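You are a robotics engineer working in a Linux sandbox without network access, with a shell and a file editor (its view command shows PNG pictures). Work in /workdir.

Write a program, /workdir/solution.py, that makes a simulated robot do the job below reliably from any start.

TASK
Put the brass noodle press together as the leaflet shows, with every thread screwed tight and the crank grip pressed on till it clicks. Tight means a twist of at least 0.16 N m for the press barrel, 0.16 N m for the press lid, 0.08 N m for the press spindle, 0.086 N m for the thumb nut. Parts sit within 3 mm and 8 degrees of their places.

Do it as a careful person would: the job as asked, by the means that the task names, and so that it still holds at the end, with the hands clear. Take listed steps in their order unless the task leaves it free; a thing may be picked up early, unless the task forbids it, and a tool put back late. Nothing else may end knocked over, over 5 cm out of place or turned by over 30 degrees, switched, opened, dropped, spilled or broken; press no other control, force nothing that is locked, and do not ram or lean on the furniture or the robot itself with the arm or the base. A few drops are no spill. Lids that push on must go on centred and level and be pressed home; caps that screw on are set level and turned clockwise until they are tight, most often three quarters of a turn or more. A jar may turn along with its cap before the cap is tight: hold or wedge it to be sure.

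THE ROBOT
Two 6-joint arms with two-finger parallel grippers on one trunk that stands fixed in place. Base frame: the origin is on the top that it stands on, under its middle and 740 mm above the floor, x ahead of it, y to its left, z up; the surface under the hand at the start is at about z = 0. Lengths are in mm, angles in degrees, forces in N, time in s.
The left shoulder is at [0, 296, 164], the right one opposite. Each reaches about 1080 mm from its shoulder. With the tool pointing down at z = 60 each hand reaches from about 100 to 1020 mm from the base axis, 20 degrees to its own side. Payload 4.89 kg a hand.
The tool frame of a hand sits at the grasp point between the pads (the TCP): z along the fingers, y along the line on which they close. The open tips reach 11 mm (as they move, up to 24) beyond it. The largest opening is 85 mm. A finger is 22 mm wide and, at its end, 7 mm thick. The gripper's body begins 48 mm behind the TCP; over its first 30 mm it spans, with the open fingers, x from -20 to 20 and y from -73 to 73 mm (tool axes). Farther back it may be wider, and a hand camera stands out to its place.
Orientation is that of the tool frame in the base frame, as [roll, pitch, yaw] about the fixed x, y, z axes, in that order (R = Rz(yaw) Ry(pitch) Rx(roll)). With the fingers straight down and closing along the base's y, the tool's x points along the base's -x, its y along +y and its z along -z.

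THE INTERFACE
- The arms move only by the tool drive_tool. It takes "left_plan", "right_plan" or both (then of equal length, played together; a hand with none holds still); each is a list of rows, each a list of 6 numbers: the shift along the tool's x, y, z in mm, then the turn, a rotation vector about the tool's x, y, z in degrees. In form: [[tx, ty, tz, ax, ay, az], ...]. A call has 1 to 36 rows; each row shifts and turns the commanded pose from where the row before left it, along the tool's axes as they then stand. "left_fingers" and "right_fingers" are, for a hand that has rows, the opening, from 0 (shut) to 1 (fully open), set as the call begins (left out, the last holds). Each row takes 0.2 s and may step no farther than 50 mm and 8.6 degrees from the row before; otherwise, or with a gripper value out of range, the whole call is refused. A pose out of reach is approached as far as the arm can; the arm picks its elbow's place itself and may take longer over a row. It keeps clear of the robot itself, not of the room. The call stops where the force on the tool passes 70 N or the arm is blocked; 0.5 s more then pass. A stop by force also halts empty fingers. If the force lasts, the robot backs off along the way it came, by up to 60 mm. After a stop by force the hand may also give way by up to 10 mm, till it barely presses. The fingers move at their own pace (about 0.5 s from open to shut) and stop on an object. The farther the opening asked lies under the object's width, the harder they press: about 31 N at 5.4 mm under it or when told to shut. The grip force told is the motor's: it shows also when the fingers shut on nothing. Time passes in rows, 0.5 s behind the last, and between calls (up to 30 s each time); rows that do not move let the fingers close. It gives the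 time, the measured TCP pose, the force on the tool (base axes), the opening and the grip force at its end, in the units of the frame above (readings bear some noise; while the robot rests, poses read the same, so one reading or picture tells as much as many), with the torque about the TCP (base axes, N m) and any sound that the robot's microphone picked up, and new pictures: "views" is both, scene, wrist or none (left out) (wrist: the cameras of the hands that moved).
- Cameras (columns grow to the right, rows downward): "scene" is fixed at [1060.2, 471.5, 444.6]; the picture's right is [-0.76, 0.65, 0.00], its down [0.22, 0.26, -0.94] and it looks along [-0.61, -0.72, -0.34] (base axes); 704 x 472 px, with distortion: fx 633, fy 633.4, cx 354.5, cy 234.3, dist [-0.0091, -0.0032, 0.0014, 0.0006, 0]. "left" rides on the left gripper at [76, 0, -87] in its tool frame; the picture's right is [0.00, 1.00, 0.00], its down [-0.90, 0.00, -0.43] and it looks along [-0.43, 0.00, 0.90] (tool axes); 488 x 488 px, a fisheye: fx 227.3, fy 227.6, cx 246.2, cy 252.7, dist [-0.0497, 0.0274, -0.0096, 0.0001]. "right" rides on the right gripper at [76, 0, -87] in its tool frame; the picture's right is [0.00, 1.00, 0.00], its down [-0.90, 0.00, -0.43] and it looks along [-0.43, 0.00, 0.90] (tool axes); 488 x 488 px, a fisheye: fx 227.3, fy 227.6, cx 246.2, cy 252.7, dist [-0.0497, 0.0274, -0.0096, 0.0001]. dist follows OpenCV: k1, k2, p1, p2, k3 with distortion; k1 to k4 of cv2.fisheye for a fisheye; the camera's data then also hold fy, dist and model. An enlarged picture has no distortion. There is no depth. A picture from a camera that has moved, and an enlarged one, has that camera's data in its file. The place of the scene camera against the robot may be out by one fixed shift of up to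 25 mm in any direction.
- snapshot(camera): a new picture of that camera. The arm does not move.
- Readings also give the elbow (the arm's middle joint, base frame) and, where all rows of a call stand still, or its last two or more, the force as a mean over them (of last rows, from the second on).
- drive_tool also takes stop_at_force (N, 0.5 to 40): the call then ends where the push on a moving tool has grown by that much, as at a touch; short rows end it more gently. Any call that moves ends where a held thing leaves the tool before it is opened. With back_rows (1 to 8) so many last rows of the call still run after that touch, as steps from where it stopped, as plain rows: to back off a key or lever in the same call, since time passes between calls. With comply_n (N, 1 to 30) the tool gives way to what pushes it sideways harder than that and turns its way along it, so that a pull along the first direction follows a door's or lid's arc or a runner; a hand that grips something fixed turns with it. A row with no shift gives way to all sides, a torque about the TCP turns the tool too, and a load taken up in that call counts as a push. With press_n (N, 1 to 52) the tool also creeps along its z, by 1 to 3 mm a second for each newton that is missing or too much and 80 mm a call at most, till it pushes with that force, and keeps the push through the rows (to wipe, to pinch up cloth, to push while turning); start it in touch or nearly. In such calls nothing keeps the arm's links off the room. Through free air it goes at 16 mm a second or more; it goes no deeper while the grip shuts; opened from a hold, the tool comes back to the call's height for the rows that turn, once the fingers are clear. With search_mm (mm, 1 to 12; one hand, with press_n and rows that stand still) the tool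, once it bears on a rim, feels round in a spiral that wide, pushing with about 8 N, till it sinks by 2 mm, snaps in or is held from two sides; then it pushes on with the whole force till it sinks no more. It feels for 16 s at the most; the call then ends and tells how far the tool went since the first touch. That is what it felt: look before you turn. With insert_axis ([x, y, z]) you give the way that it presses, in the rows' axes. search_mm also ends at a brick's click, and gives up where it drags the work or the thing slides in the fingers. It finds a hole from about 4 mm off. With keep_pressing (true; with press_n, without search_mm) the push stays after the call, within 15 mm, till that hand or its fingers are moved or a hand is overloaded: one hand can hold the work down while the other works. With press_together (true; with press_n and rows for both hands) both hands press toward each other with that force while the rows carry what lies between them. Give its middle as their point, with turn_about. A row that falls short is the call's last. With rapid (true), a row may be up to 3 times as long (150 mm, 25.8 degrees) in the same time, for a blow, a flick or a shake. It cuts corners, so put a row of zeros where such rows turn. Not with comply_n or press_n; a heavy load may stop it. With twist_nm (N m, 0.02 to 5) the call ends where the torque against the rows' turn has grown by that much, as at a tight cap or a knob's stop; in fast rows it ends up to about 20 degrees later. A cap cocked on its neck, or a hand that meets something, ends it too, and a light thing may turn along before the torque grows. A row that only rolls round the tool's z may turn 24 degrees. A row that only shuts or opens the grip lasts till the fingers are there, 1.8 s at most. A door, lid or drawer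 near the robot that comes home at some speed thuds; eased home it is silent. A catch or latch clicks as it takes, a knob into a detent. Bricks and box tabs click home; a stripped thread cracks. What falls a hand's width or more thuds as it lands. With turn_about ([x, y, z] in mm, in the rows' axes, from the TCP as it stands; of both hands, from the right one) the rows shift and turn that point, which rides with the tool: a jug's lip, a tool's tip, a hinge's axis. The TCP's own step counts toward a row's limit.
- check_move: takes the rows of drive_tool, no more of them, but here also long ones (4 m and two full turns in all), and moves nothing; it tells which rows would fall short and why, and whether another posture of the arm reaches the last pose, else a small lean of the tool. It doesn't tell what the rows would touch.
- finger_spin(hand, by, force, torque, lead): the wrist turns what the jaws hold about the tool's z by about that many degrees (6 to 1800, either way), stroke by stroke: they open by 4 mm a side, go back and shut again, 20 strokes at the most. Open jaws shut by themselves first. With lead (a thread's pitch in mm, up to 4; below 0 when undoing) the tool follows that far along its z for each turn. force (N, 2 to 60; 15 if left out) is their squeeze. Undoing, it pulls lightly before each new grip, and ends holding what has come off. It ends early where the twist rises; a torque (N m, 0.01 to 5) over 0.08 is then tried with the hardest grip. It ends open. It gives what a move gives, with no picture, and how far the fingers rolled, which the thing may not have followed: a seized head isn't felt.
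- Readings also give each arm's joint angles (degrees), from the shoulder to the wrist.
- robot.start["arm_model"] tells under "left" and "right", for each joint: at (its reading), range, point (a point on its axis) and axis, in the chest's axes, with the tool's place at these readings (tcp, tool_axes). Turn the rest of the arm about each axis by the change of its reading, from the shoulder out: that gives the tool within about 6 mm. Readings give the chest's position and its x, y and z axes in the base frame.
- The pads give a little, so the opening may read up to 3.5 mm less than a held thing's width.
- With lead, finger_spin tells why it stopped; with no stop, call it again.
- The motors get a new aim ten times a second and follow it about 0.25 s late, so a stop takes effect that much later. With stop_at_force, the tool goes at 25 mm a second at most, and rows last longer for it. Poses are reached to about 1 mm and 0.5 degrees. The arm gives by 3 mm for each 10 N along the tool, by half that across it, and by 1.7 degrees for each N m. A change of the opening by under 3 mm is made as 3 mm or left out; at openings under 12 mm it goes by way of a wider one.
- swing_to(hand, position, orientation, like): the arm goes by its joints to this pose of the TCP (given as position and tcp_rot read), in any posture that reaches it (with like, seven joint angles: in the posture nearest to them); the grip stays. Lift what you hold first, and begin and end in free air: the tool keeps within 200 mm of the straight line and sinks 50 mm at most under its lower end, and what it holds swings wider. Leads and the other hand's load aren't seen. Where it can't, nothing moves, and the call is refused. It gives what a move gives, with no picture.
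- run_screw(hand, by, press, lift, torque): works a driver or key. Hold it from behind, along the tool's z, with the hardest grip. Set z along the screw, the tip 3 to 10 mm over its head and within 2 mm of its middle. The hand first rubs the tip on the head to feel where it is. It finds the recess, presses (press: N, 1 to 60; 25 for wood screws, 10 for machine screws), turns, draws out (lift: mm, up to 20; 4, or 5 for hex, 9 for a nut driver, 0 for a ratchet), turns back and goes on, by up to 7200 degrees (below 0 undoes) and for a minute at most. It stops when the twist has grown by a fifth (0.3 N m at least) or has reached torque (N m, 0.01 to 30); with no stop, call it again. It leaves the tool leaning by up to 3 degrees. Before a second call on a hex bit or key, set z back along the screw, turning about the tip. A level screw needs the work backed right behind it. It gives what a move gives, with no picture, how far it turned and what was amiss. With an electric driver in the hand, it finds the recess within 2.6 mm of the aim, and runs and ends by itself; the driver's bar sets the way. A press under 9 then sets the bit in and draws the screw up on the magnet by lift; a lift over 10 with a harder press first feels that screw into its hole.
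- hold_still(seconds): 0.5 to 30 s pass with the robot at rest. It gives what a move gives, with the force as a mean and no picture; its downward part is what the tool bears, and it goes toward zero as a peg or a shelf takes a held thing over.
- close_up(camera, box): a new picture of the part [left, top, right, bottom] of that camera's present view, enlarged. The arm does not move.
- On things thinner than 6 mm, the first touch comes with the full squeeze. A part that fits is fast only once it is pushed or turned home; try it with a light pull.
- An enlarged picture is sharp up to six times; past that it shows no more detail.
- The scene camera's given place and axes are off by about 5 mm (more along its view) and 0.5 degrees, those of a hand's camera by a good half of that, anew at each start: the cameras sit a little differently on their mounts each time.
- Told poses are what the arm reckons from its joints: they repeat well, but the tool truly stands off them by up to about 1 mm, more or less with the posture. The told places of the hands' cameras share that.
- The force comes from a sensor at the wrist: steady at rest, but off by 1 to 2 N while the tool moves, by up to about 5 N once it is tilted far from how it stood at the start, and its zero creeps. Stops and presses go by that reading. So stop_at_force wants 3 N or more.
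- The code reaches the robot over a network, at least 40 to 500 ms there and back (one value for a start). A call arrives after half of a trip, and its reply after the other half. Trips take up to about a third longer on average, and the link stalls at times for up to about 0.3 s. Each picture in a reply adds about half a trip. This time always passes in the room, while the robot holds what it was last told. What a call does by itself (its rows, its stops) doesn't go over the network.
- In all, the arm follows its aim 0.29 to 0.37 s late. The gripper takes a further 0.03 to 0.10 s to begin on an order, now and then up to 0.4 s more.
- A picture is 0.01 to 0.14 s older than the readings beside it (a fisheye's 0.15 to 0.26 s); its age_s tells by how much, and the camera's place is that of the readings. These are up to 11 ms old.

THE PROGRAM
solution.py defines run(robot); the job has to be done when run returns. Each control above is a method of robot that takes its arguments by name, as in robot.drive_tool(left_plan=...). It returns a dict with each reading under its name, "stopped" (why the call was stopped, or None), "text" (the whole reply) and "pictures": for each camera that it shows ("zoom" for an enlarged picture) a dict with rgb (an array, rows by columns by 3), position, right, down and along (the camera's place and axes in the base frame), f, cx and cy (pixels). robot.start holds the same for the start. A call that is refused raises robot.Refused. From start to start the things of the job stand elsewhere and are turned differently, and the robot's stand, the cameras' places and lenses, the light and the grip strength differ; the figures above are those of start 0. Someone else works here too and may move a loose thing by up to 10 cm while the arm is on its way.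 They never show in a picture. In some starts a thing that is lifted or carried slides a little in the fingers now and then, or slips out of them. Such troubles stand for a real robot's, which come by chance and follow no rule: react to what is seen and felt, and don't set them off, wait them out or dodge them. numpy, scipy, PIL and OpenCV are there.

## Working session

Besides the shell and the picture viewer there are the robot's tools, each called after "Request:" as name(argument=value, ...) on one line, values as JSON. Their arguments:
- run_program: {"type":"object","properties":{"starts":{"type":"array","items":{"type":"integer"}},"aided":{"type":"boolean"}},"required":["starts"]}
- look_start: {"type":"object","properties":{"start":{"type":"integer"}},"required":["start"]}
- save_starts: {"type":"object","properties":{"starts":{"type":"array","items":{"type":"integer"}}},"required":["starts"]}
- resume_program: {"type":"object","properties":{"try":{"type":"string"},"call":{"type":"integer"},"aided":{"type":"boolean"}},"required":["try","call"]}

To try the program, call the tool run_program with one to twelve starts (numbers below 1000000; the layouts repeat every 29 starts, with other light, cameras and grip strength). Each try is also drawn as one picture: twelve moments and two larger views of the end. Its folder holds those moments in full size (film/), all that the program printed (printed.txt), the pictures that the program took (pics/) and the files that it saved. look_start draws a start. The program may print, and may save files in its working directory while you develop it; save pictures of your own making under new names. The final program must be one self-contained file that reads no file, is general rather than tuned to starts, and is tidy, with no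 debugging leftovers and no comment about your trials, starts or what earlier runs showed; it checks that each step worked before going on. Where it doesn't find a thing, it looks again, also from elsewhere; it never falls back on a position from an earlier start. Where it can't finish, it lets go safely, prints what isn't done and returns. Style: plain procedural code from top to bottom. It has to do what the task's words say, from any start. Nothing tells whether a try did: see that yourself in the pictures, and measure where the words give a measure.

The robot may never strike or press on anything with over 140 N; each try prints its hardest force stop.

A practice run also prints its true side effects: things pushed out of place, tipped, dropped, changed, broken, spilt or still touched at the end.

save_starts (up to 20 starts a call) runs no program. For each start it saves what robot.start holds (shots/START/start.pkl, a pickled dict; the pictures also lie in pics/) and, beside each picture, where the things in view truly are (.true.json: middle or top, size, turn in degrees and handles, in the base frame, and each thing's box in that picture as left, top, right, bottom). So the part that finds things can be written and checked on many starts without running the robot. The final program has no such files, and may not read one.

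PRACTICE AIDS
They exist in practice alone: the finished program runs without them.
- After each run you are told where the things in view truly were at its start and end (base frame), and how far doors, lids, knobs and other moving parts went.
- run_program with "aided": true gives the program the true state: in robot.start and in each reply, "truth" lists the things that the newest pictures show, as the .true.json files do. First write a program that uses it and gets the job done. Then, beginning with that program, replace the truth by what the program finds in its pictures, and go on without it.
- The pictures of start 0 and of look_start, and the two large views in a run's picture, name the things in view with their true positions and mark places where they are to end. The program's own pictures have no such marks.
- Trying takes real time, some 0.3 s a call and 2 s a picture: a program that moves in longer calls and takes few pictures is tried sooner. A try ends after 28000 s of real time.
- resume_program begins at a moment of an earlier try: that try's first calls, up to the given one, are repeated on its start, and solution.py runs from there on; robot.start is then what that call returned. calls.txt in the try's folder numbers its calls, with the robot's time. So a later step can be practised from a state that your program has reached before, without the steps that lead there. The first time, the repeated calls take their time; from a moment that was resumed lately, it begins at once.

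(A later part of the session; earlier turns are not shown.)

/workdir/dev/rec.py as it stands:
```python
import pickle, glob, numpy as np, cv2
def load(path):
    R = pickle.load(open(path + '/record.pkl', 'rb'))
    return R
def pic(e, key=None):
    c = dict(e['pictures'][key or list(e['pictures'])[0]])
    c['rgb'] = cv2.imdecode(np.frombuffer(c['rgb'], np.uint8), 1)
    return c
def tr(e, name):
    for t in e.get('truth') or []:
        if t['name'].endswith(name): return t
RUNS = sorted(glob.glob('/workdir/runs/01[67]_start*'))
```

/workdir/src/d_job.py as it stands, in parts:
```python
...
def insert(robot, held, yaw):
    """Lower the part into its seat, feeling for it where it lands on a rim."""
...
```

```bash
cd /workdir; cat src/c1_fit.py src/c2_find.py
```

```text
# ---------------------------------------------------------------- fitting a shape to the edges in a picture

def camera_axes(picture):
    return np.column_stack([picture['right'], picture['down'], picture['along']])


def view_of(picture):
    """A picture of the hand camera, placed by the hand's pose at that time and the camera's measured mount."""
    picture = {'fingers': (*measured(), reading('width')), 'edges': {}, **picture}
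    (place, tool, _), (eye, turn) = picture['fingers'], world['mount']
    return dict(picture, position=place + tool @ eye, axes=tool @ turn @ tool.T @ camera_axes(picture))


def view_from(place, tool):
    """The hand camera as it would stand with the hand at this pose."""
    eye, turn = world['mount']
    return dict(world['lens'], position=place + tool @ eye, axes=tool @ turn @ world['lens']['axes'],
                fingers=(place, tool, 85.0))


def snap(robot):
    return view_of(read(robot.snapshot(camera=world['hand']))['pictures'][world['hand']])


def zoom(robot, middle, radius):
    """An enlarged picture of a ball round this point."""
    view = view_from(*measured())
    half = np.clip(radius * scale_of(view, middle), 41, 130)
    u, v = np.clip(pixels(view, middle), half, world['lens']['size'] - half)
    box = [int(round(x)) for x in (u - half, v - half, u + half, v + half)]
    return view_of(read(robot.close_up(camera=world['hand'], box=box))['pictures']['zoom'])


def pixels(view, points):
    d = (points - view['position']) @ view['axes']
    if view.get('model') == 'fisheye':
        off = np.hypot(d[..., 0], d[..., 1]) + 1e-9
        angle = np.arctan2(off, d[..., 2])
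        scale = angle * np.polyval([*view['dist'][::-1], 1], angle ** 2) / off
    else:
        scale = 1 / np.maximum(d[..., 2], 1.0)
    return d[..., :2] * scale[..., None] * [view['f'], view.get('fy', view['f'])] + [view['cx'], view['cy']]


def sample(image, where):
    """The picture's values at these pixels; zero outside."""
    count = where.size // 2
    grid = np.zeros((count // 1000 + 1, 1000, 2), np.float32)
    grid.reshape(-1, 2)[:count] = where.reshape(-1, 2)
    values = cv2.remap(image, grid, None, cv2.INTER_LINEAR).reshape(-1, *image.shape[2:])
    return values[:count].reshape(where.shape[:-1] + image.shape[2:])


def edge_field(image, blur):
    """Per pixel: the doubled angle of the colour gradient as a vector no longer than 1, and the gradient's size."""
    smooth = cv2.GaussianBlur(np.sqrt(image.astype(np.float32) + 10), (0, 0), blur)
    gx, gy = (cv2.Sobel(smooth, cv2.CV_32F, dx, 1 - dx) * blur / 8 for dx in (1, 0))
    c, s = (gx * gx - gy * gy).sum(axis=2), 2 * (gx * gy).sum(axis=2)
    power = np.hypot(c, s)
    return np.dstack([c / (power + FAINT ** 2), s / (power + FAINT ** 2), np.sqrt(power)])


def edges_of(view, blur):
    blur = max(1.0, round(blur * 2) / 2)
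    if blur not in view['edges']:
        view['edges'][blur] = edge_field(view['rgb'], blur)
    return view['edges'][blur]


def solid_of(name):
    """The part's turned body as a table over radius and height, four cells to the mm."""
    shape = SHAPES[name]
    if 'solid' not in shape:
        corners = np.array([(0, shape['profile'][0][1]), *shape['profile'], (0, shape['profile'][-1][1])])
        table = cv2.fillPoly(np.zeros((420, 200), np.uint8), [np.round(4 * corners).astype(np.int32)], 1)
        shape['solid'] = cv2.erode(table, np.ones((3, 3), np.uint8))
    return shape['solid']


def outline(name, pose, view):
    """Points on the edges of a part that this view shows, and the edges' directions, in the part's own frame."""
    shape, (foot, axes) = SHAPES[name], pose
    axis = np.array(shape.get('axis', [0.0, 0.0, 0.0]))
    eye = (view['position'] - foot) @ axes
    points, ways, lines = [], [], [np.array(ends, float) for ends in shape.get('lines', [])]
    for radius, height in shape.get('rings', []):
        angles = np.linspace(0, 2 * np.pi, int(16 + 2.5 * radius), endpoint=False)
        c, s = np.cos(angles), np.sin(angles)
        points.append(axis + np.c_[radius * c, radius * s, 0 * c + height])
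        ways.append(np.c_[-s, c, 0 * c])
    for (r0, z0), (r1, z1) in shape.get('flanks', []):
        x, y, z = eye - axis
        graze = (r0 + (z - z0) * (r1 - r0) / (z1 - z0)) / np.hypot(x, y)
        for side in (-1, 1) if abs(graze) < 1 else ():
            out = level(np.degrees(np.arctan2(y, x) + side * np.arccos(graze)))
            lines.append(axis + np.array([r0 * out + z0 * UP, r1 * out + z1 * UP]))
    for a, b in lines:
        length = np.linalg.norm(b - a)
        count = int(np.clip(length / 1.5, 3, 30))
        points.append(a + np.outer((np.arange(count) + 0.5) / count, b - a))
        ways.append(np.tile((b - a) / length, (count, 1)))
    points, ways = np.vstack(points), np.vstack(ways)
    rays = (eye - points) / np.linalg.norm(eye - points, axis=1, keepdims=True)
    path = points[:, None] + rays[:, None] * np.arange(0.8, 110, 0.8)[:, None]
    hidden = np.zeros(path.shape[:2], bool)
    if 'profile' in shape:
        d = path - axis
        hidden |= sample(solid_of(name), 4 * np.stack([np.hypot(d[..., 0], d[..., 1]), d[..., 2]], -1)) > 0
    if view['fingers']:
        place, tool, opening = view['fingers']
        x, y, z = np.moveaxis((foot + path @ axes.T - place) @ tool, -1, 0)
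        back = tip_reach(opening) + 0.5 - z
        hidden |= (back > 0) & (abs(y) > opening / 2 - 0.5) & (abs(y) < opening / 2 + 9 + 0.4 * back) & (
            abs(x) < np.where(back < 25, 12, 19))
        hidden |= (z < -46) & (abs(x) < 24)
    at = pixels(view, foot + points @ axes.T)
    shown = ~hidden.any(axis=1) & (at.min(axis=1) > 3) & (at.max(axis=1) < len(view['rgb']) - 4)
    return points[shown], ways[shown]


def traced(view, pose, points, ways):
    """Pixels of these outline points and the normals of the outline there."""
    foot, axes = pose
    at, ahead = (pixels(view, foot[..., None, :] + p @ axes.T) for p in (points, points + 0.1 * ways))
    normals = (ahead - at)[..., ::-1] * [1, -1]
    return at, normals / (np.linalg.norm(normals, axis=-1, keepdims=True) + 1e-9)


def agreement(field, normals):
    """How well the edges run along the outline: 1 for a clear edge in line with it."""
    nx, ny = normals[..., 0], normals[..., 1]
    along = field[..., 0] * (nx * nx - ny * ny) + field[..., 1] * 2 * nx * ny
    return np.maximum(along, 0) ** 4 / (np.hypot(field[..., 0], field[..., 1]) ** 3 + 1e-6)


def scale_of(view, point):
    """Pixels to the mm."""
    return view['f'] / np.linalg.norm(point - view['position'])


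def sweep(name, pose, views, shifts, grain):
    """The outline's agreement with the pictures for each of these shifts of a pose."""
    scores, count = 0.0, 1
    for view in views:
        points, ways = outline(name, pose, view)
        if len(points):
            at, normals = traced(view, (pose[0] + shifts, pose[1]), points, ways)
            field = edges_of(view, grain * scale_of(view, pose[0]))
            scores, count = scores + agreement(sample(field, at), normals).sum(axis=1), count + len(points)
    return scores / count + np.zeros(len(shifts))


def nudged(name, pose, change):
    """A pose shifted (mm) and turned (degrees) in its own axes, about the place where it is gripped."""
    pivot = np.array(SHAPES[name].get('pivot', [0, 0, 0]))
    axes = pose[1] @ Rotation.from_rotvec(change[3:], degrees=True).as_matrix()
    return pose[0] + pose[1] @ (change[:3] + pivot) - axes @ pivot, axes


def edge_offsets(view, at, normals, window):
    """How far along each normal the nearest matching edge lies (pixels), and how clear it is."""
    steps = np.arange(-np.ceil(window) - 1, np.ceil(window) + 1.1, 0.5)
    field = sample(edges_of(view, 1.0), at[:, None] + steps[:, None] * normals[:, None])
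    size, clear = field[..., 2], agreement(field, normals[:, None])
    peaks = (size[:, 1:-1] >= size[:, :-2]) & (size[:, 1:-1] > size[:, 2:])
    merit = peaks * (clear * size ** 0.5 * np.exp(-0.5 * (steps / window) ** 2))[:, 1:-1]
    rows, best = np.arange(len(at)), merit.argmax(axis=1) + 1
    a, b, c = size[rows, best - 1], size[rows, best], size[rows, best + 1]
    offsets = steps[best] + np.clip(0.25 * (c - a) / (2 * b - a - c + 1e-9), -0.5, 0.5)
    return offsets, clear[rows, best] * peaks[rows, best - 1]


def settle(name, pose, views, spread):
    """Draw the outline onto the edges, each freedom of the pose held to about its spread (mm, degrees).
    Gives the pose and the share of the outline that lies on edges."""
    spread, change, share = np.array(spread, float), np.zeros(6), 0.0
    for reach in (1.2, 1.0, 0.8, 0.6, 0.45, 0.35, 0.3, 0.3):
        now = nudged(name, pose, change)
        normal, pull, hits = np.eye(6), -change / np.maximum(spread, 1e-9), []
        for view in views:
            points, ways = outline(name, now, view)
            if len(points) < 5:
                continue
            at, normals = traced(view, now, points, ways)
            window = max(1.2, reach * scale_of(view, now[0]))
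            offsets, clear = edge_offsets(view, at, normals, window)
            moved = [traced(view, nudged(name, pose, change + 0.01 * d), points, ways)[0] for d in np.diag(spread)]
            slopes = (100 * (np.array(moved) - at) * normals).sum(axis=2)
            weights = clear / (1 + (2 * offsets / window) ** 2) ** 2 * 150 / (window ** 2 * len(points))
            normal += (slopes * weights) @ slopes.T
            pull += (slopes * weights) @ offsets
            hits += list(clear * (abs(offsets) < window))
        change += spread * np.linalg.solve(normal, pull)
        share = sum(hits) / max(len(hits), 40)
    return nudged(name, pose, change), share


def locate(name, pose, views, span):
    """Find a part within this span of a pose: shifts (mm) and turns (degrees) about its own axes."""
    wide = [2 * s for s in span[:3] if s > 1]
    step = max(0.8, (np.prod(wide) / 1500) ** (1 / max(1, len(wide))))
    ranges = [np.linspace(-s, s, 2 * int(s / d + 0.4) + 1) * (s / d > 0.6) for s, d in zip(span, [step] * 3 + [3] * 3)]
    shifts, turns = (np.stack(np.meshgrid(*part), -1).reshape(-1, 3) for part in (ranges[:3], ranges[3:]))
    found = []
    for turn in turns:
        turned = nudged(name, pose, np.r_[0, 0, 0, turn])
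        scores = sweep(name, turned, views, shifts @ pose[1].T, 0.5 * step)
        found.append((scores.max(), turned[0] + pose[1] @ shifts[scores.argmax()], turned[1]))
    found.sort(key=lambda f: -f[0])
    if step > 1.3:
        return locate(name, found[0][1:], views, np.minimum(span, [1.5 * step] * 3 + [3] * 3))
    return max((settle(name, f[1:], views, span) for f in found[:2]), key=lambda result: result[1])


# ---------------------------------------------------------------- finding things in wide views

def greenness(view):
    """Per pixel: 1 on the board's felt, -1 off it, 0 where it is too dark to tell."""
    if 'green' not in view:
        r, g, b = np.moveaxis(cv2.GaussianBlur(view['rgb'].astype(np.float32), (0, 0), 0.8), 2, 0)
        total = r + g + b
        green = (2 * g - r - b > 0.065 * total) & (g - r > -0.025 * total)
        view['green'] = (np.where(green, 1, -1) * (total > 100)).astype(np.float32)
    return view['green']


def flat_grid(xs, ys, z):
    x, y = np.meshgrid(xs, ys, indexing='ij')
    return np.dstack([x, y, 0 * x + z])


def find_board(views):
    """The middle and the yaw, but for half a turn, of the rectangle that takes in the most green; or None."""
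    best, steps = (0.45, None), np.arange(-700.0, 701, 8)
    grid = flat_grid(steps, steps, BOARD_TOP)
    for yaw in np.arange(0, 180, 2.0):
        points = grid @ spun(yaw).T + [550, 0, 0]
        votes = np.array([sample(greenness(view), pixels(view, points)) for view in views])
        green = np.maximum(votes, 0).sum(axis=0) / np.maximum(abs(votes).sum(axis=0), 1)
        cover = cv2.blur(green, tuple(int(n) for n in BOARD_HALF[::-1] / 4), borderType=cv2.BORDER_CONSTANT)
        if cover.max() > best[0]:
            best = (cover.max(), (points.reshape(-1, 3)[cover.argmax()] * [1, 1, 0], yaw))
    return best[1]


def in_sight(view, points):
    """Whether these points lie well inside the hand camera's picture and clear of the gripper."""
    place, tool, _ = view['fingers']
    rays = points - view['position']
    rays /= np.linalg.norm(rays, axis=-1, keepdims=True)
    x, y, z = np.moveaxis(rays @ tool, -1, 0)
    behind_hand = (x < -1.5 * z) | ((x < -0.56 * z) & (abs(y) > 0.3 * z))
    return (rays @ view['axes'][:, 2] > 0.4) & (rays[..., 2] < -0.55) & ~behind_hand


def tint_of(view, points):
    """Mean colour at these points against the felt's: logarithms of red over green, blue over green, and green."""
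    felt = np.median(view['rgb'][greenness(view) > 0], axis=0) if (greenness(view) > 0).any() else 100.0
    r, g, b = np.moveaxis(np.log((sample(view['rgb'], pixels(view, points)).mean(axis=-2) + 8) / (felt + 8)), -1, 0)
    return np.stack([r - g, b - g, g], -1)


def sketch(name):
    """For a search from afar: points and directions of a standing part's top edges, and points within them."""
    shape = SHAPES[name]
    if name == 'crank':
        edges = [(np.add(a, t * np.subtract(b, a)), np.subtract(b, a) / np.linalg.norm(np.subtract(b, a)))
                 for a, b in shape['lines'] for t in np.linspace(0.2, 0.8, 2 + int(abs(b[0] - a[0]) / 12))]
        within = [(x, 0, 9) for x in (-8, 10, 25, 40, 55, 69)]
    else:
        edges = [(radius * level(a) + height * UP, level(a + 90)) for radius, height in shape['rings'][:2]
                 for a in np.linspace(0, 360, int(4 + radius), endpoint=False)]
        radius, height = shape['rings'][0]
        within = [0.65 * radius * level(a) + height * UP for a in range(0, 360, 60)]
    return np.array([e[0] for e in edges]), np.array([e[1] for e in edges]), np.array(within, float)


def likely_poses(name, view):
    """Poses on the board or close beside it at which a wide view shows something like the part, the best first."""
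    middle, yaw = world['board']
    grid = flat_grid(*(np.arange(-half - 45, half + 46, 2.5) for half in BOARD_HALF), BOARD_TOP)
    grid[(abs(grid[..., :2]) > BOARD_HALF + 2).any(axis=2), 2] = 0
    feet, (points, ways, within) = middle + grid @ spun(yaw).T, sketch(name)
    scores, turns = np.zeros(feet.shape[:2]), np.zeros(feet.shape[:2])
    for turn in np.arange(yaw, yaw + 360, 6 if name == 'crank' else 360):
        axes = spun(turn)
        cells = np.argwhere(np.ones(scores.shape, bool))
        for point in within @ axes.T:
            tops = feet[tuple(cells.T)] + point
            cells = cells[in_sight(view, tops) & (sample(greenness(view), pixels(view, tops)) < 0.5)]
        if len(cells):
            cells = tuple(cells.T)
            at, normals = traced(view, (feet[cells], axes), points, ways)
            odd = (tint_of(view, feet[cells][:, None] + within @ axes.T) - SHAPES[name]['tint']) / [0.15, 0.25, 0.6]
            score = agreement(sample(edges_of(view, 1.0), at), normals).mean(axis=1)
            score *= 0.25 + 0.75 * np.exp(-0.5 * (odd ** 2).sum(axis=1))
            turns[cells] = np.where(score > scores[cells], turn, turns[cells])
            scores[cells] = np.maximum(score, scores[cells])
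    peaks = np.argwhere((scores == ndimage.maximum_filter(scores, 9)) & (scores > 0.3))
    return [(feet[i, j], spun(turns[i, j]), scores[i, j]) for i, j in sorted(peaks, key=lambda p: -scores[tuple(p)])]


def fit_border(views, images, rim, middle, yaw, stages):
    """Place and yaw at which the images step up most across a rim, given as (point, way inward), and that step.
    Each stage tries shifts up to so far, in steps so long, and seven turns of so many degrees either way."""
    points, inward = (np.array([edge[k] for edge in rim], float) for k in (0, 1))
    for far, step, turn in stages:
        steps = np.arange(-far, far + 1, step)
        spots, tries = flat_grid(steps, steps, 0).reshape(-1, 1, 3) + middle, []
        for angle in yaw + turn * np.arange(-7, 8):
            inner, outer = (spots + (points + s * (1.5 + 0.7 * step) * inward) @ spun(angle).T for s in (1, -1))
            scores = sum((np.clip(sample(image, pixels(view, inner)) - sample(image, pixels(view, outer)), 0, 1)
                          * in_sight(view, outer)).mean(axis=1) for view, image in zip(views, images))
            tries.append((spots[scores.argmax(), 0], angle, scores.max()))
        middle, yaw, score = max(tries, key=lambda t: t[2])
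    return middle, yaw, score


def true_up_board(views):
    """Fit the felt's border closely, and turn the board's frame so that its wooden holders lie where they belong."""
    (x, y), z = BOARD_HALF, BOARD_TOP
    rim = [((t * x, s * y, z), (0, -s, 0)) for s in (-1, 1) for t in np.linspace(-0.95, 0.95, 16)]
    rim += [((s * x, t * y, z), (-s, 0, 0)) for s in (-1, 1) for t in np.linspace(-0.9, 0.9, 8)]
    images = [greenness(view) / 2 for view in views]
    middle, yaw, _ = fit_border(views, images, rim, *world['board'], [(24, 4, 0.7), (4, 1, 0.15)])
    holders = [(130 + a, 70 + b, 40) for a in (-10, 10) for b in (-10, 10)]
    holders += [(a, b, 20) for a in (173, 223) for b in (-93, -67)]
    green = {}
    for angle in (yaw, yaw + 180):
        points = middle + np.array(holders) @ spun(angle).T
        votes = np.concatenate([sample(greenness(v), pixels(v, points))[in_sight(v, points)] for v in views])
        green[angle] = votes.sum() / (len(votes) + 1)
    world['board'] = (middle, wrap(min(green, key=green.get)))


def find_leaflet(views):
    """Fit the lower part of the leaflet's pale face against the wood round it. Gives whether it showed."""
    slope = np.array([0, 148, 258]) / np.hypot(148, 258)
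    rim = [((x, -97, 5), slope) for x in np.linspace(-200, 200, 12)]
    rim += [((side * 210, -97, 5) + s * slope, (-side, 0, 0)) for side in (-1, 1) for s in np.linspace(8, 120, 6)]
    images = [np.float32(3.3 * np.log((view['rgb'][..., 2] + 8.0) / (view['rgb'][..., 0] + 8.0))) for view in views]
    middle, yaw = world['board']
    middle, yaw, score = fit_border(views, images, rim, middle + 320 * level(yaw + 90), yaw, [(100, 5, 2.5), (8, 1, 0.5)])
    log('leaflet', middle, yaw, score)
    if score > 0.5:
        world['leaflet'] = leaflet_points(middle, yaw)
    return score > 0.5
```

```bash
cd /workdir; cat src/c3_see.py; cat dev/aid.py; cat dev/lib.py
```

```text
# ---------------------------------------------------------------- looking

def part_zoom(robot, name, pose, margin):
    balls = balls_of(name, pose)
    view = view_from(*measured())
    middle = (balls[:, :3].min(axis=0) + balls[:, :3].max(axis=0)) / 2
    across = np.linalg.norm(pixels(view, balls[:, :3]) - pixels(view, middle), axis=1).max() / scale_of(view, middle)
    return zoom(robot, middle, across + 6 + margin)


def see_loose(robot, name, pose, reach):
    """Look closely for a part within this reach of a pose, on each level that it may stand on. Gives its pose."""
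    (foot, axes), (middle, yaw) = pose, world['board']
    over = (abs((foot - middle) @ spun(yaw))[:2] - BOARD_HALF).max()
    levels = [BOARD_TOP] * int(over < 15) + [0.0] * int(over > -15) + [CRANK_REST] * int(name == 'crank')
    view, lean = part_zoom(robot, name, pose, reach), 3.0 if lean_of(axes) > 2 else 0.0
    ray = foot + axes @ SHAPES[name]['pivot'] - view['position']
    span = [reach, reach, 0.5 + lean, lean, lean, min(reach, 6) * (name == 'crank')]
    fits = [locate(name, (foot + ray * (z - foot[2]) / ray[2], axes), [view], span)
            for z in (levels if foot[2] < 40 and reach > 5 else [foot[2]])]
    pose, share = max(fits, key=lambda fit: fit[1])
    log('loose', name, pose[0].round(1), round(share, 2), miss(name, pose))
    return pose if share > SHAPES[name].get('sure', 0.5) else None


def in_hand(name, pose, share):
    """How a part at this pose lies in the hand: its pose in the tool frame and the hand's tilt that sets it upright."""
    place, tool = measured()
    axes = tool.T @ pose[1]
    tilt = np.degrees(np.arctan2(axes[0, 2], -axes[2, 2]))
    return dict(name=name, pose=(tool.T @ (pose[0] - place), axes), share=share, tilt=tilt if abs(tilt) > 2.5 else 0.0)


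def pose_of(held):
    place, tool = measured()
    return place + tool @ held['pose'][0], tool @ held['pose'][1]


def see_taken(robot, name):
    """How the part lies in the fingers that have just shut on it, or None."""
    foot, axes = places[name]
    if name != 'crank':
        closing = measured()[1][:, 1]
        ahead = np.cross(closing, axes[:, 2]) / np.linalg.norm(np.cross(closing, axes[:, 2]))
        axes = np.column_stack([ahead, np.cross(axes[:, 2], ahead), axes[:, 2]])
    view, loose = part_zoom(robot, name, (foot, axes), 4), SHAPES[name].get('wobble', 0.4)
    pose, share = locate(name, (foot, axes), [view], [1.5, 1.5, 0.3, loose, loose, 2.0 * (name == 'crank')])
    log('taken', name, round(share, 2), 'lean', round(lean_of(pose[1]), 1), 'in tool', in_hand(name, pose, 0)['pose'][0].round(2))
    if share < 0.4:
        return None
    held = in_hand(name, pose, share)
    if name == 'spindle':
        held['square'] = yaw_of(locate('square', pose, [view], [0.3, 0.3, 0.3, 0, 0, 45])[0][1]) - angles_of()[0]
    return held


def see_held(robot, held):
    """Measure the carried part again, as it may have slid. Gives whether it showed."""
    name, pose = held['name'], pose_of(held)
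    view, loose = part_zoom(robot, name, pose, 6), SHAPES[name].get('wobble', 0.4)
    fits = [settle(name, pose, [view], [0.7, 0.3, 1, loose / 3, 1.5, 0.5 * (name == 'crank')])]
    for span in ([1, 0.5, 6, loose, 9, 0.5], [5, 1, 12, loose, 18, 0.5]):
        if max(share for _, share in fits) < (0.85 if len(fits) == 1 else 0.7) * held['share']:
            fits.append(locate(name, pose, [view], span))
    found, share = max(fits, key=lambda fit: fit[1])
    d = (found[0] - pose[0]) @ pose[1]
    log('SLID' if np.linalg.norm(d) > 1.5 or share < 0.5 else 'held', name, d.round(1), 'lean', round(lean_of(found[1]), 1), round(share, 2), len(fits))
    if share > 0.4:
        held.update(in_hand(name, found, held['share']))
    return share > 0.4


def see_on_press(robot, name):
    """Look at the part's seat from two sides. Notes where the part stands there, and gives whether it does."""
    part, target = PARTS[name], world['target']
    top = max([post[3] for other in fitted for post in posts_of(other)] + [part['stop'] + part['bulk'][-1][1]])
    pose = (np.r_[target[:2], part['home']], spun(world['crank yaw'] if name == 'crank' else 0))
    heading, views = heading_of(target), []
    for side in (-90, 90) if angles_of()[0] < heading else (90, -90):
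        travel(robot, np.r_[target[:2], top + 45], heading + side, opening=85, rest=1)
        views.append(part_zoom(robot, name, pose, 8))
    shape, droop = 'stem' if name == 'piston' else name, 9 if name == 'crank' else 1
    found, share = locate(shape, pose, views, [3, 3, 3, 1, droop, 5 * (name == 'crank')])
    if share < 0.48:
        half = (part['rim'] - part['home']) / 2
        found, share = locate(name, (pose[0] + half * UP, pose[1]), views, [6, 6, half + 4, 9, 9, 0])
    log('on press', name, (found[0] - pose[0]).round(2), 'lean', round(lean_of(found[1]), 1), round(share, 2))
    places.pop(name, None)
    if share < 0.48:
        return False
    places[name] = found
    if name == 'spindle':
        world['square'] = yaw_of(locate('square', found, views, [0.3, 0.3, 0.3, 0, 0, 45])[0][1])
    return True


def see_pin(robot):
    """Measure the crank's pin from two sides and make it the target."""
    pose = (np.r_[places['nut'][0][:2], PARTS['crank']['home']], spun(yaw_of(places['crank'][1])))
    pin = np.array([CRANK_ARM, 0, 31])
    heading, views = heading_of(pose[0] + pose[1] @ pin), []
    for side in (-90, 90) if angles_of()[0] < heading else (90, -90):
        travel(robot, pose[0] + pose[1] @ pin + 45 * UP, heading + side, opening=85, rest=1)
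        views.append(zoom(robot, pose[0] + pose[1] @ pin - 12 * UP, 32))
    for turn in (6, 45):
        found, share = locate('pin', pose, views, [1, 1, 1, 1, 1, turn])
        log('pin', (found[0] + found[1] @ pin).round(1), round(share, 2), round(yaw_of(found[1]), 1))
        if share > 0.5:
            places['crank'], world['target'] = found, found[0] + found[1] @ pin
            return True
    return False


def viewpoints():
    """Poses (place, yaw, tilt) high over the board that the arm can take up with room to spare."""
    (middle, board_yaw), posts, shape, poses = world['board'], obstacles(), hand_balls(85), []
    for along in (-260, -130, 0, 130, 260):
        eye = middle + along * level(board_yaw) + 357 * UP
        for turn, tilt in [(turn, tilt) for turn in (0, 90, 180, 270) for tilt in (0, 25)]:
            yaw = heading_of(eye) + wrap(board_yaw + turn - heading_of(eye))
            axes = facing(yaw, tilt)
            place = eye - axes @ world['mount'][0]
            _, heading, spare = arm_balls(place, axes)
            clear = post_gaps(np.c_[place + shape[:, :3] @ axes.T, shape[:, 3]], posts).min()
            if min(spare, clear, leaflet_gap(place, axes, shape)) > 12 and abs(yaw - heading) < 150:
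                poses.append((place, yaw, tilt))
    return poses


def claimed(name, pose, view):
    """Whether another thing stands at this pose or between it and the camera."""
    top = pose[0] + pose[1] @ SHAPES[name]['pivot']
    sight = np.array([(*(top + s * (view['position'] - top)), 0) for s in np.linspace(0, 0.5, 30)])
    posts = obstacles(name)
    return post_gaps(sight, posts[posts[:, 2] > 6]).min() < -2


def survey(robot, near=None):
    """Look over the board from one viewpoint after another till all parts are found, first round this point."""
    middle, yaw = world['board']
    cells = np.vstack([flat_grid(np.linspace(-390, 390, 27), np.linspace(-195, 195, 14), z).reshape(-1, 3)
                       for z in (BOARD_TOP, 90)]) @ spun(yaw).T + middle
    need = np.ones(len(cells))
    if near is not None:
        need = 0.03 + np.exp(-0.5 * (np.linalg.norm((cells - near)[:, :2], axis=1) / 90) ** 2)
    rise_to(robot, 265)
    poses = viewpoints()
    views = [view_from(place, facing(yaw, tilt)) for place, yaw, tilt in poses]
    seen = [in_sight(view, cells) * (300 / np.linalg.norm(cells - view['position'], axis=1)).clip(0, 1) ** 2
            for view in views]
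    for _ in range(min(7, len(poses))):
        if all(name in places for name in ORDER):
            break
        best = int(np.argmax([need @ cover for cover in seen]))
        need *= 1 - 0.9 * seen.pop(best)
        travel(robot, *poses.pop(best), opening=85, rest=1)
        view = snap(robot)
        for name in [name for name in ORDER if name not in places]:
            guesses = [pose[:2] for pose in likely_poses(name, view) if not claimed(name, pose, view)][:3]
            rest = middle + spun(yaw) @ [160, -80, CRANK_REST]
            if name == 'crank' and in_sight(view, rest + np.outer([-10, 75], level(yaw))).all():
                guesses.insert(0, (rest, spun(yaw)))
            found = next(filter(None, (see_loose(robot, name, pose, 9) for pose in guesses)), None)
            if found:
                places[name] = found
    log('SURVEY' if any(n not in places for n in ORDER) else 'survey', 'missing', [n for n in ORDER if n not in places])


def calibrate(sightings):
    """Put the camera's mount right so that all sightings of the stand's plate, as (view, middle), agree."""
    def misses(guess):
        turn, rows = Rotation.from_rotvec(guess[3:6], degrees=True).as_matrix(), [guess[:3] / 3, guess[3:6] / 0.3]
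        for view, plate in sightings:
            tool, ray = view['fingers'][1], plate - view['position']
            off = view['position'] + tool @ (guess[:3] + turn @ tool.T @ ray) - np.r_[guess[6:], STAND_PLATE]
            rows.append((off - 0.7 * ray * (off @ ray) / (ray @ ray)) / 0.15)
        return np.concatenate(rows)

    result = optimize.least_squares(misses, np.r_[np.zeros(6), sightings[-1][1][:2]], loss='soft_l1', f_scale=3)
    log('calibrate', result.x.round(2), (0.15 * abs(result.fun[6:]).max()).round(2), len(sightings))
    world['mount'] = (world['mount'][0] + result.x[:3], Rotation.from_rotvec(result.x[3:6], degrees=True).as_matrix())
    world['target'] = np.r_[result.x[6:], 0]
    places['stand'] = (world['target'], np.eye(3))


def look_around(robot):
    """Find the board, the stand, the leaflet and the parts, and measure the hand camera on the way."""
    pictures = robot.start['pictures']
    views = [dict(picture, axes=camera_axes(picture)) for picture in pictures.values()]
    board = find_board(views)
    hand, other = ('left', 'right') if board and board[0][1] > 0 else ('right', 'left')
    (place, tool), camera = measured(hand), pictures[hand]
    world.update(hand=hand, mount=(tool.T @ (camera['position'] - place), np.eye(3)),
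                 lens=dict(camera, axes=tool.T @ camera_axes(camera), size=len(camera['rgb'])))
    move(robot, np.r_[aim[other][0][:2], max(360, aim[other][0][2])], 0, hand=other)
    move(robot, world['base'][other] * [1, 1, 0] + [390, 0, 360], 0, hand=other)
    rise_to(robot, 330)
    for y in (-300, -50, 200):
        if board is None:
            move(robot, [500, y, 400], 0, rest=1)
            views.append(snap(robot))
            board = find_board(views)
    if board is None:
        return False
    world['board'], stand, reach = board, board[0], [40, 40, 12]
    heading, sightings, views = heading_of(stand), [], []
    for height, turn in ((300, 0), (200, 120), (120, 120), (120, 0), (120, -120), (200, -120)):
        if height < 200 and not sightings:
            return False
        move(robot, np.r_[(stand - 70 * (height > 250) * level(heading))[:2], height], heading + turn, rest=1)
        view = zoom(robot, stand + STAND_PLATE * UP, 42 + reach[0])
        pose, share = locate('stand', (stand, np.eye(3)), [view], [*reach, 0, 0, 0])
        log('stand', pose[0].round(1), round(share, 2))
        if share > 0.6:
            sightings.append((view, pose[0] + STAND_PLATE * UP))
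            stand, reach = pose[0], [16, 16, 4]
        if height >= 200:
            views.append(snap(robot))
    if len(sightings) < 4:
        return False
    calibrate(sightings)
    views = [view_of(view) for view in views]
    true_up_board(views)
    log('board', world['board'])
    if not find_leaflet(views):
        move(robot, np.r_[world['board'][0][:2], 330], heading + wrap(world['board'][1] - 90 - heading), rest=1)
        find_leaflet(views + [snap(robot)])
    survey(robot)
    return True


# ================================================================ development aids
import pickle
RECORD = []
LOG = open('log.txt', 'w')


def log(*a):
    print('%.0f' % state.get('t', 0), *a, file=LOG, flush=True)
    if str(a[0]).isupper():
        print('%.0f' % state.get('t', 0), *[str(x)[:150] for x in a])


def truth(name):
    for t in state.get('truth') or []:
        if t['name'].endswith(name):
            return t


class Recorder:
    def __init__(self, robot):
        self.robot, self.start, self.Refused = robot, robot.start, robot.Refused
        self.tag = ''
        self.keep('start', {}, robot.start)

    def keep(self, method, kw, r):
        e = {k: v for k, v in r.items() if k != 'pictures'}
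        e.update(method=method, kw=kw, tag=TAG[-1], pictures={})
        for k, c in (r.get('pictures') or {}).items():
            e['pictures'][k] = dict(c, rgb=cv2.imencode('.png', c['rgb'])[1].tobytes())
        RECORD.append(e)
        extra = [l for l in r['text'].split('\n') if not l.startswith(('t:', 'left_', 'right_', 'chest')) and 'joints allow' not in l]
        if method == 'drive_tool' and (r['stopped'] or extra):
            print('%.0f' % r['t'], '   .', {k: v for k, v in kw.items() if 'plan' not in k}, ' / '.join(extra).replace('; the commanded pose now lies on the row\'s line, as far along as the tool got', '').replace(' (right hand)', '')[:300], file=LOG, flush=True)

    def __getattr__(self, method):
        def call(**kw):
            kw = {k: v for k, v in kw.items() if v is not None}
            r = getattr(self.robot, method)(**kw)
            self.keep(method, kw, r)
            return r
        return call


TAG = ['']


def tagged(fn):
    def wrapped(*a, **k):
        what = [x if isinstance(x, str) else x['name'] for x in a if isinstance(x, str) or (isinstance(x, dict) and 'name' in x)]
        TAG.append(' '.join([fn.__name__] + what))
        try:
            return fn(*a, **k)
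        finally:
            TAG.pop()
    return wrapped


for _n in [n for n in list(globals()) if n.startswith('see_') or n in ('search', 'look_around', 'calibrate', 'survey')]:
    globals()[_n] = tagged(globals()[_n])
_run = run


def run(robot):
    try:
        _run(Recorder(robot))
    except Exception:
        import traceback
        print(traceback.format_exc(), file=LOG, flush=True)
        print('CRASH', traceback.format_exc()[-120:])
    finally:
        pickle.dump(RECORD, open('record.pkl', 'wb'))
import sys, os, glob, pickle, numpy as np, cv2
sys.path.insert(0,'/workdir/dev')
from rec import *; from sheet import sheet
def build(*files):
    G={}
    for f in files: exec(compile(open('/workdir/src/'+f).read(), f, 'exec'), G)
    return G
_cache={}
def shots(run):
    """picture entries with the readings that went before"""
    if run not in _cache:
        out=[]; st={}
        for i,e in enumerate(load(run)):
            st={**st, **{k:v for k,v in e.items() if k.startswith(('right_','left_','chest','arm_model','t'))and k not in('truth','tag','text')}}
            if e.get('pictures'): out.append(dict(st, i=i, tag=e['tag'], method=e['method'], truth=e.get('truth'), pictures=e['pictures']))
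        _cache[run]=out
    return _cache[run]
def vw(G,e,key=None):
    G['state'].update({k:v for k,v in e.items() if k!='pictures'}); G['world'].setdefault('hand','right')
    return G['view_of'](pic(e,key))
def draw(G,name,pose,view,col=(0,255,255),im=None):
    im=view['rgb'].copy() if im is None else im
    p,w=G['outline'](name,pose,view)
    if len(p):
        at,n=G['traced'](view,pose,p,w)
        for a in at: cv2.circle(im,(int(a[0]*16),int(a[1]*16)),14,col,-1,cv2.LINE_AA,4)
    return im

def lever0(G,run):
    e=shots(run)[0]; c=pic(e,'right'); G['state'].update({k:v for k,v in e.items() if k!='pictures'}); p,R=G['measured']('right')
    return R.T@(c['position']-p), np.eye(3)
```

```bash
cd /workdir; cat dev/rec.py; cat > dev/t_moves.py <<'EOF'
import sys, glob, numpy as np
sys.path.insert(0,'/workdir/dev')
from rec import *
for run in sorted(glob.glob('/workdir/runs/01[67]_start*')):
    try: R=load(run.split('/')[-1])
    except Exception as e:
        try: R=load(run)
        except Exception as e: print(run,e); continue
    last={}; cur=''
    st={}
    print(run.split('/')[-1], len(R))
    for i,e in enumerate(R):
        st.update({k:v for k,v in e.items() if k.startswith('right_')})
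        if e['tag'].startswith('see_loose'): cur=e['tag'].split()[-1]
        if e.get('stopped') and 'left the tool' in e['stopped']:
            print('   slip', i, round(e['t']), cur, np.round(st['right_position']), 'prev', np.round(R[i-1].get('right_position',0)), round(R[i-1]['t'],1), round(e['t'],1))
        for t in e.get('truth') or []:
            n=t['name'].split()[-1]
            p=np.array(t.get('middle') or t.get('top'))
            if n in last and np.linalg.norm(p-last[n][0])>15 and p[2]<75 and last[n][0][2]<75 and np.hypot(*(p-last[n][0])[:2])>15:
                print('   moved', n, 'between', last[n][1], last[n][2], 'and', i, e['tag'], np.round(last[n][0]), np.round(p), 'turn', last[n][3], t.get('turn'))
            last[n]=(p,i,e['tag'],t.get('turn'))
EOF
python3 dev/t_moves.py
```

```text
import pickle, glob, numpy as np, cv2
def load(path):
    R = pickle.load(open(path + '/record.pkl', 'rb'))
    return R
def pic(e, key=None):
    c = dict(e['pictures'][key or list(e['pictures'])[0]])
    c['rgb'] = cv2.imdecode(np.frombuffer(c['rgb'], np.uint8), 1)
    return c
def tr(e, name):
    for t in e.get('truth') or []:
        if t['name'].endswith(name): return t
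RUNS = sorted(glob.glob('/workdir/runs/01[67]_start*'))
016_start3 317Traceback (most recent call last):
  File "/workdir/dev/t_moves.py", line 20, in <module>
    if n in last and np.linalg.norm(p-last[n][0])>15 and p[2]<75 and last[n][0][2]<75 and np.hypot(*(p-last[n][0])[:2])>15:
                                    ~^~~~~~~~~~~
TypeError: unsupported operand type(s) for -: 'NoneType' and 'NoneType'
```

```bash
cd /workdir; cat dev/c_truth.py | head -70; ls runs | tail -20; ls runs/017_start1
```

```text
def mount_of(hand):
    return world['mount'][hand]


def fisheye_pixels(cam, points):
    d = (np.asarray(points, float) - cam['position']) @ np.column_stack([cam['right'], cam['down'], cam['along']])
    off = np.hypot(d[..., 0], d[..., 1]) + 1e-9
    a = np.arctan2(off, d[..., 2])
    bent = a * np.polyval([*cam['dist'][::-1], 1], a * a) / off
    return np.stack([cam['cx'] + cam['f'] * bent * d[..., 0], cam['cy'] + cam['fy'] * bent * d[..., 1]], -1)


def zoom(robot, middle, radius):
    hand = world['hand']
    place, axes = measured()
    lens = world['lens']
    cam = dict(lens, position=place + axes @ lens['position'], **{k: axes @ lens[k] for k in ('right', 'down', 'along')})
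    u, v = fisheye_pixels(cam, middle)
    half = np.clip(cam['f'] * radius / np.linalg.norm(middle - cam['position']), 41, 130)
    u, v = np.clip([u, v], half, 488 - half)
    box = [int(round(x)) for x in (u - half, v - half, u + half, v + half)]
    return read(robot.close_up(camera=hand, box=box))['pictures']['zoom']


def true_place(name):
    t = truth(name)
    if t is None:
        return None
    c = np.array(t['centre'], float)
    if name == 'crank':
        return np.r_[c[:2] - 31.3 * level(t['yaw'])[:2], t['foot_top_z'][0]], t['yaw']
    return np.r_[c[:2], t['foot_top_z'][0]], t['yaw']


def part_zoom(robot, name, foot, yaw=0):
    h = PARTS[name]['bulk'][-1][1]
    r = PARTS[name]['bulk'][0][0]
    if name == 'crank':
        return zoom(robot, foot + 25 * level(yaw) + 10 * UP, 55)
    return zoom(robot, foot + h / 2 * UP, max(r + 12, 0.35 * h + r + 5))


def tlog(tag, name):
    t = truth(name)
    p, R = measured()
    if t:
        log(tag, name, 'true', t['centre'], 'yaw', t['yaw'], 'tilt', t['tilt'], t['foot_top_z'], 'in tool', (R.T @ (np.array(t['centre']) - p)).round(1), 'w', reading('width'))
    else:
        log(tag, name, 'no truth')
    return t


def see_loose(robot, name):
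    part_zoom(robot, name, *places[name])
    t = tlog('look', name)
    if t is None or t['tilt'] > 10:
        return False
    places[name] = true_place(name)
    return True


def see_between(robot, name):
    part_zoom(robot, name, *places[name])
    t = tlog('between', name)
    ok = t is not None and np.linalg.norm(true_place(name)[0] - places[name][0]) < 3
    if not ok:
        log('MOVED', name)
    return ok


015_start18
015_start19
015_start2
015_start3
015_start4
015_start5
015_start7
015_start8
016_start3
016_start8
017_start1
017_start10
017_start12
017_start13
017_start18
017_start19
017_start2
017_start4
017_start5
017_start7
calls.txt
film
film.png
log.txt
pics
printed.txt
record.pkl
solution.py
```

```bash
cd /workdir; sed -i "s/p=np.array(t.get('middle') or t.get('top'))/p=np.array(t['centre'],float)/; s/t.get('turn')/(t.get('yaw'),t.get('tilt'))/g" dev/t_moves.py; python3 dev/t_moves.py; sed -n 70,200p dev/c_truth.py
```

```text
016_start3 317
   moved die between 25 look_around and 26  [ 402. -228.   20.] [ 430. -281.   20.] turn (-162.0, 0) (176.0, 0)
   moved barrel between 51 see_taken barrel and 52  [ 643. -295.   55.] [ 466. -301.   66.] turn (-77.0, 0) (-77.0, 0)
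   moved piston between 97 see_taken piston and 98  [ 726. -361.   42.] [ 506. -302.   54.] turn (-167.0, 2) (-167.0, 2)
   moved lid between 126 see_taken lid and 127  [ 478. -418.   26.] [ 424. -321.   38.] turn (-135.0, 0) (-135.0, 0)
   moved lid between 138 see_taken lid and 139  [ 425. -321.   26.] [ 460. -280.   51.] turn (-135.0, 0) (-135.0, 0)
   moved nut between 247 see_taken nut and 248  [598. 112.  20.] [585.  -1.  69.] turn (0.0, 0) (0.0, 0)
016_start8 281
   moved piston between 76 see_fitted barrel and 77  [ 447. -321.   42.] [ 493. -339.   42.] turn (-22.0, 0) (-21.0, 0)
   moved piston between 78 see_loose piston and 79  [ 502. -343.   42.] [ 535. -356.   42.] turn (-21.0, 0) (-21.0, 0)
   moved lid between 104 see_taken lid and 105  [ 450. -465.   26.] [ 509. -310.   36.] turn (168.0, 0) (167.0, 0)
   moved nut between 210 see_taken nut and 211  [573.  79.  20.] [571.   0.  70.] turn (3.0, 0) (3.0, 0)
017_start1 295
   moved lid between 97 see_taken lid and 98  [ 569. -491.   26.] [ 565. -380.   39.] turn (97.0, 0) (97.0, 0)
   moved nut between 223 see_taken nut and 224  [567.  50.  20.] [566.   0.  70.] turn (-70.0, 1) (-70.0, 1)
017_start10 310
   moved die between 29 see_taken die and 30  [ 433. -559.   20.] [ 375. -230.   32.] turn (159.0, 0) (159.0, 0)
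   moved barrel between 58 see_taken barrel and 59  [ 665. -365.   55.] [ 575. -350.   66.] turn (-51.0, 0) (-51.0, 0)
   moved grip between 292 see_taken grip and 293  [485.  51.  32.] [485.   7.  64.] turn (5.0, 0) (5.0, 0)
017_start12 303
   moved piston between 85 see_taken piston and 86  [ 785. -146.   42.] [ 683. -208.   53.] turn (48.0, 0) (48.0, 0)
   moved piston between 97 see_taken piston and 98  [ 683. -209.   42.] [ 636. -170.   66.] turn (48.0, 1) (48.0, 1)
   moved nut between 230 see_taken nut and 231  [362.  62.  20.] [393.  36.  70.] turn (177.0, 1) (177.0, 1)
017_start13 319
   moved die between 29 see_taken die and 30  [ 679. -235.   20.] [ 505. -300.   32.] turn (16.0, 0) (16.0, 0)
   moved barrel between 58 see_taken barrel and 59  [ 557. -489.   55.] [ 465. -360.   66.] turn (-110.0, 0) (-110.0, 0)
   moved piston between 103 see_taken piston and 104  [ 565. -408.   42.] [ 525. -320.   56.] turn (79.0, 0) (79.0, 0)
   moved grip between 301 see_taken grip and 302  [557. 102.  32.] [568.  51.  65.] turn (-36.0, 2) (-36.0, 2)
017_start18 319
   moved barrel between 46 see_taken barrel and 47  [ 642. -365.   55.] [ 524. -320.   67.] turn (146.0, 0) (146.0, 0)

def see_taken(robot, name, tilt):
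    part_zoom(robot, name, *places[name])
    tlog('taken', name)
    p, R = measured()
    foot = R.T @ (places[name][0] - p)
    foot[1] = 0
    t = truth(name)
    return dict(name=name, tilt=tilt, foot=foot, ref=t and R.T @ (np.array(t['centre']) - p))


def see_held(robot, held):
    name = held['name']
    part_zoom(robot, name, foot_of(held), angles_of()[0])
    t = tlog('held', name)
    if t is None or held['ref'] is None:
        return True
    p, R = measured()
    d = R.T @ (np.array(t['centre']) - p) - held['ref']
    if np.linalg.norm(d) > 2.8 or t['tilt'] > 2:
        log('SLID', name, d.round(1), t['tilt'])
        held['foot'] = held['foot'] + d * [1, 0, 1]
    return True


def see_fitted(robot, name):
    foot, yaw = places[name]
    top = {'die': 78, 'barrel': 147, 'piston': 147, 'lid': 165, 'spindle': 200, 'crank': 210, 'nut': 210, 'grip': 228}[name]
    heading = heading_of(foot)
    spot = foot
    if name == 'nut':
        spot = places['crank'][0] + CRANK_ARM * level(places['crank'][1])
    order = (-90, 90) if angles_of()[0] < heading else (90, -90)
    for y in order:
        move(robot, np.r_[spot[:2], top + 45], heading + y, opening=85, rest=1)
        zoom(robot, np.r_[spot[:2], top - 12], {'barrel': 42, 'piston': 42, 'die': 50, 'lid': 42, 'spindle': 28, 'crank': 30, 'nut': 28, 'grip': 35}[name])
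        if name in ('nut', 'crank', 'grip'):
            zoom(robot, places['crank'][0] + 30 * level(places['crank'][1]) + 15 * UP, 60)
    t = tlog('fitted', name)
    if name == 'spindle':
        world['square'] = t['yaw']
    if name == 'nut':
        t = tlog('fitted', 'crank')
        places['crank'] = (places['crank'][0], t['yaw'])
        world['target'] = places['crank'][0] + CRANK_ARM * level(t['yaw'])
    return True


def search(robot, name):
    yaw = world['board'][1] - 90
    travel(robot, np.r_[places['stand'][0][:2] - 70 * level(yaw)[:2], 290], yaw, opening=85, rest=1)
    read(robot.snapshot(camera=world['hand']))
    t = tlog('SEARCH', name)
    if t is None or t['tilt'] > 10:
        return False
    places[name] = true_place(name)
    return True


def look_around(robot):
    hand = world['hand'] = 'right'
    cam = robot.start['pictures'][hand]
    p, R = measured()
    world['lens'] = dict({k: v for k, v in cam.items() if k != 'rgb'}, position=R.T @ (cam['position'] - p), **{k: R.T @ cam[k] for k in ('right', 'down', 'along')})
    b = truth('board')
    world['board'] = (np.r_[b['centre'][:2], 0], b['yaw'])
    places['stand'] = true_place('stand')
    stand = places['stand'][0]
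    world['target'] = np.r_[stand[:2], 0]
    move(robot, [450, 420, 360], 0, hand='left')
    rise(robot, 330 - aim[hand][0][2])
    heading = heading_of(stand)
    L = truth('leaflet')
    for dx, z, y in ((0, 300, 0), (0, 200, 120), (0, 112, 120), (0, 112, 0), (0, 112, -120), (0, 200, -120)):
        move(robot, np.r_[stand[:2] - (z > 250) * 70 * level(heading)[:2], z], heading + y, rest=1, step=40 if z < 250 else 45)
        zoom(robot, np.r_[stand[:2], 64], 52)
        if z > 150:
            read(robot.snapshot(camera=hand))
            L = truth('leaflet') or L
            for n in ORDER:
                if truth(n):
                    places[n] = true_place(n)
    if L is None:
        L = dict(centre=[225, -140], yaw=88)
    log('leaflet', L)
    world['leaflet'] = (np.r_[L['centre'][:2], 0], L['yaw'])
    world['leaflet points'] = leaflet_points()
    middle, yaw = world['board']
    rise(robot, 80)
    for u, y, tilt in ((220, yaw - 90, 0), (-220, yaw, 25)):
        eye = middle + u * level(yaw) + 357 * UP
        move(robot, eye - facing(y, tilt) @ [76, 0, -87], y, tilt, rest=1)
        read(robot.snapshot(camera=hand))
        for n in ORDER:
            if truth(n):
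                places[n] = true_place(n)
    return True

Traceback (most recent call last):
  File "/workdir/dev/t_moves.py", line 16, in <module>
    print('   slip', i, round(e['t']), cur, np.round(st['right_position']), 'prev', np.round(R[i-1].get('right_position',0)), round(R[i-1]['t'],1), round(e['t'],1))
                                                                                                                                    ~~~~~~^^^^^
KeyError: 't'
```

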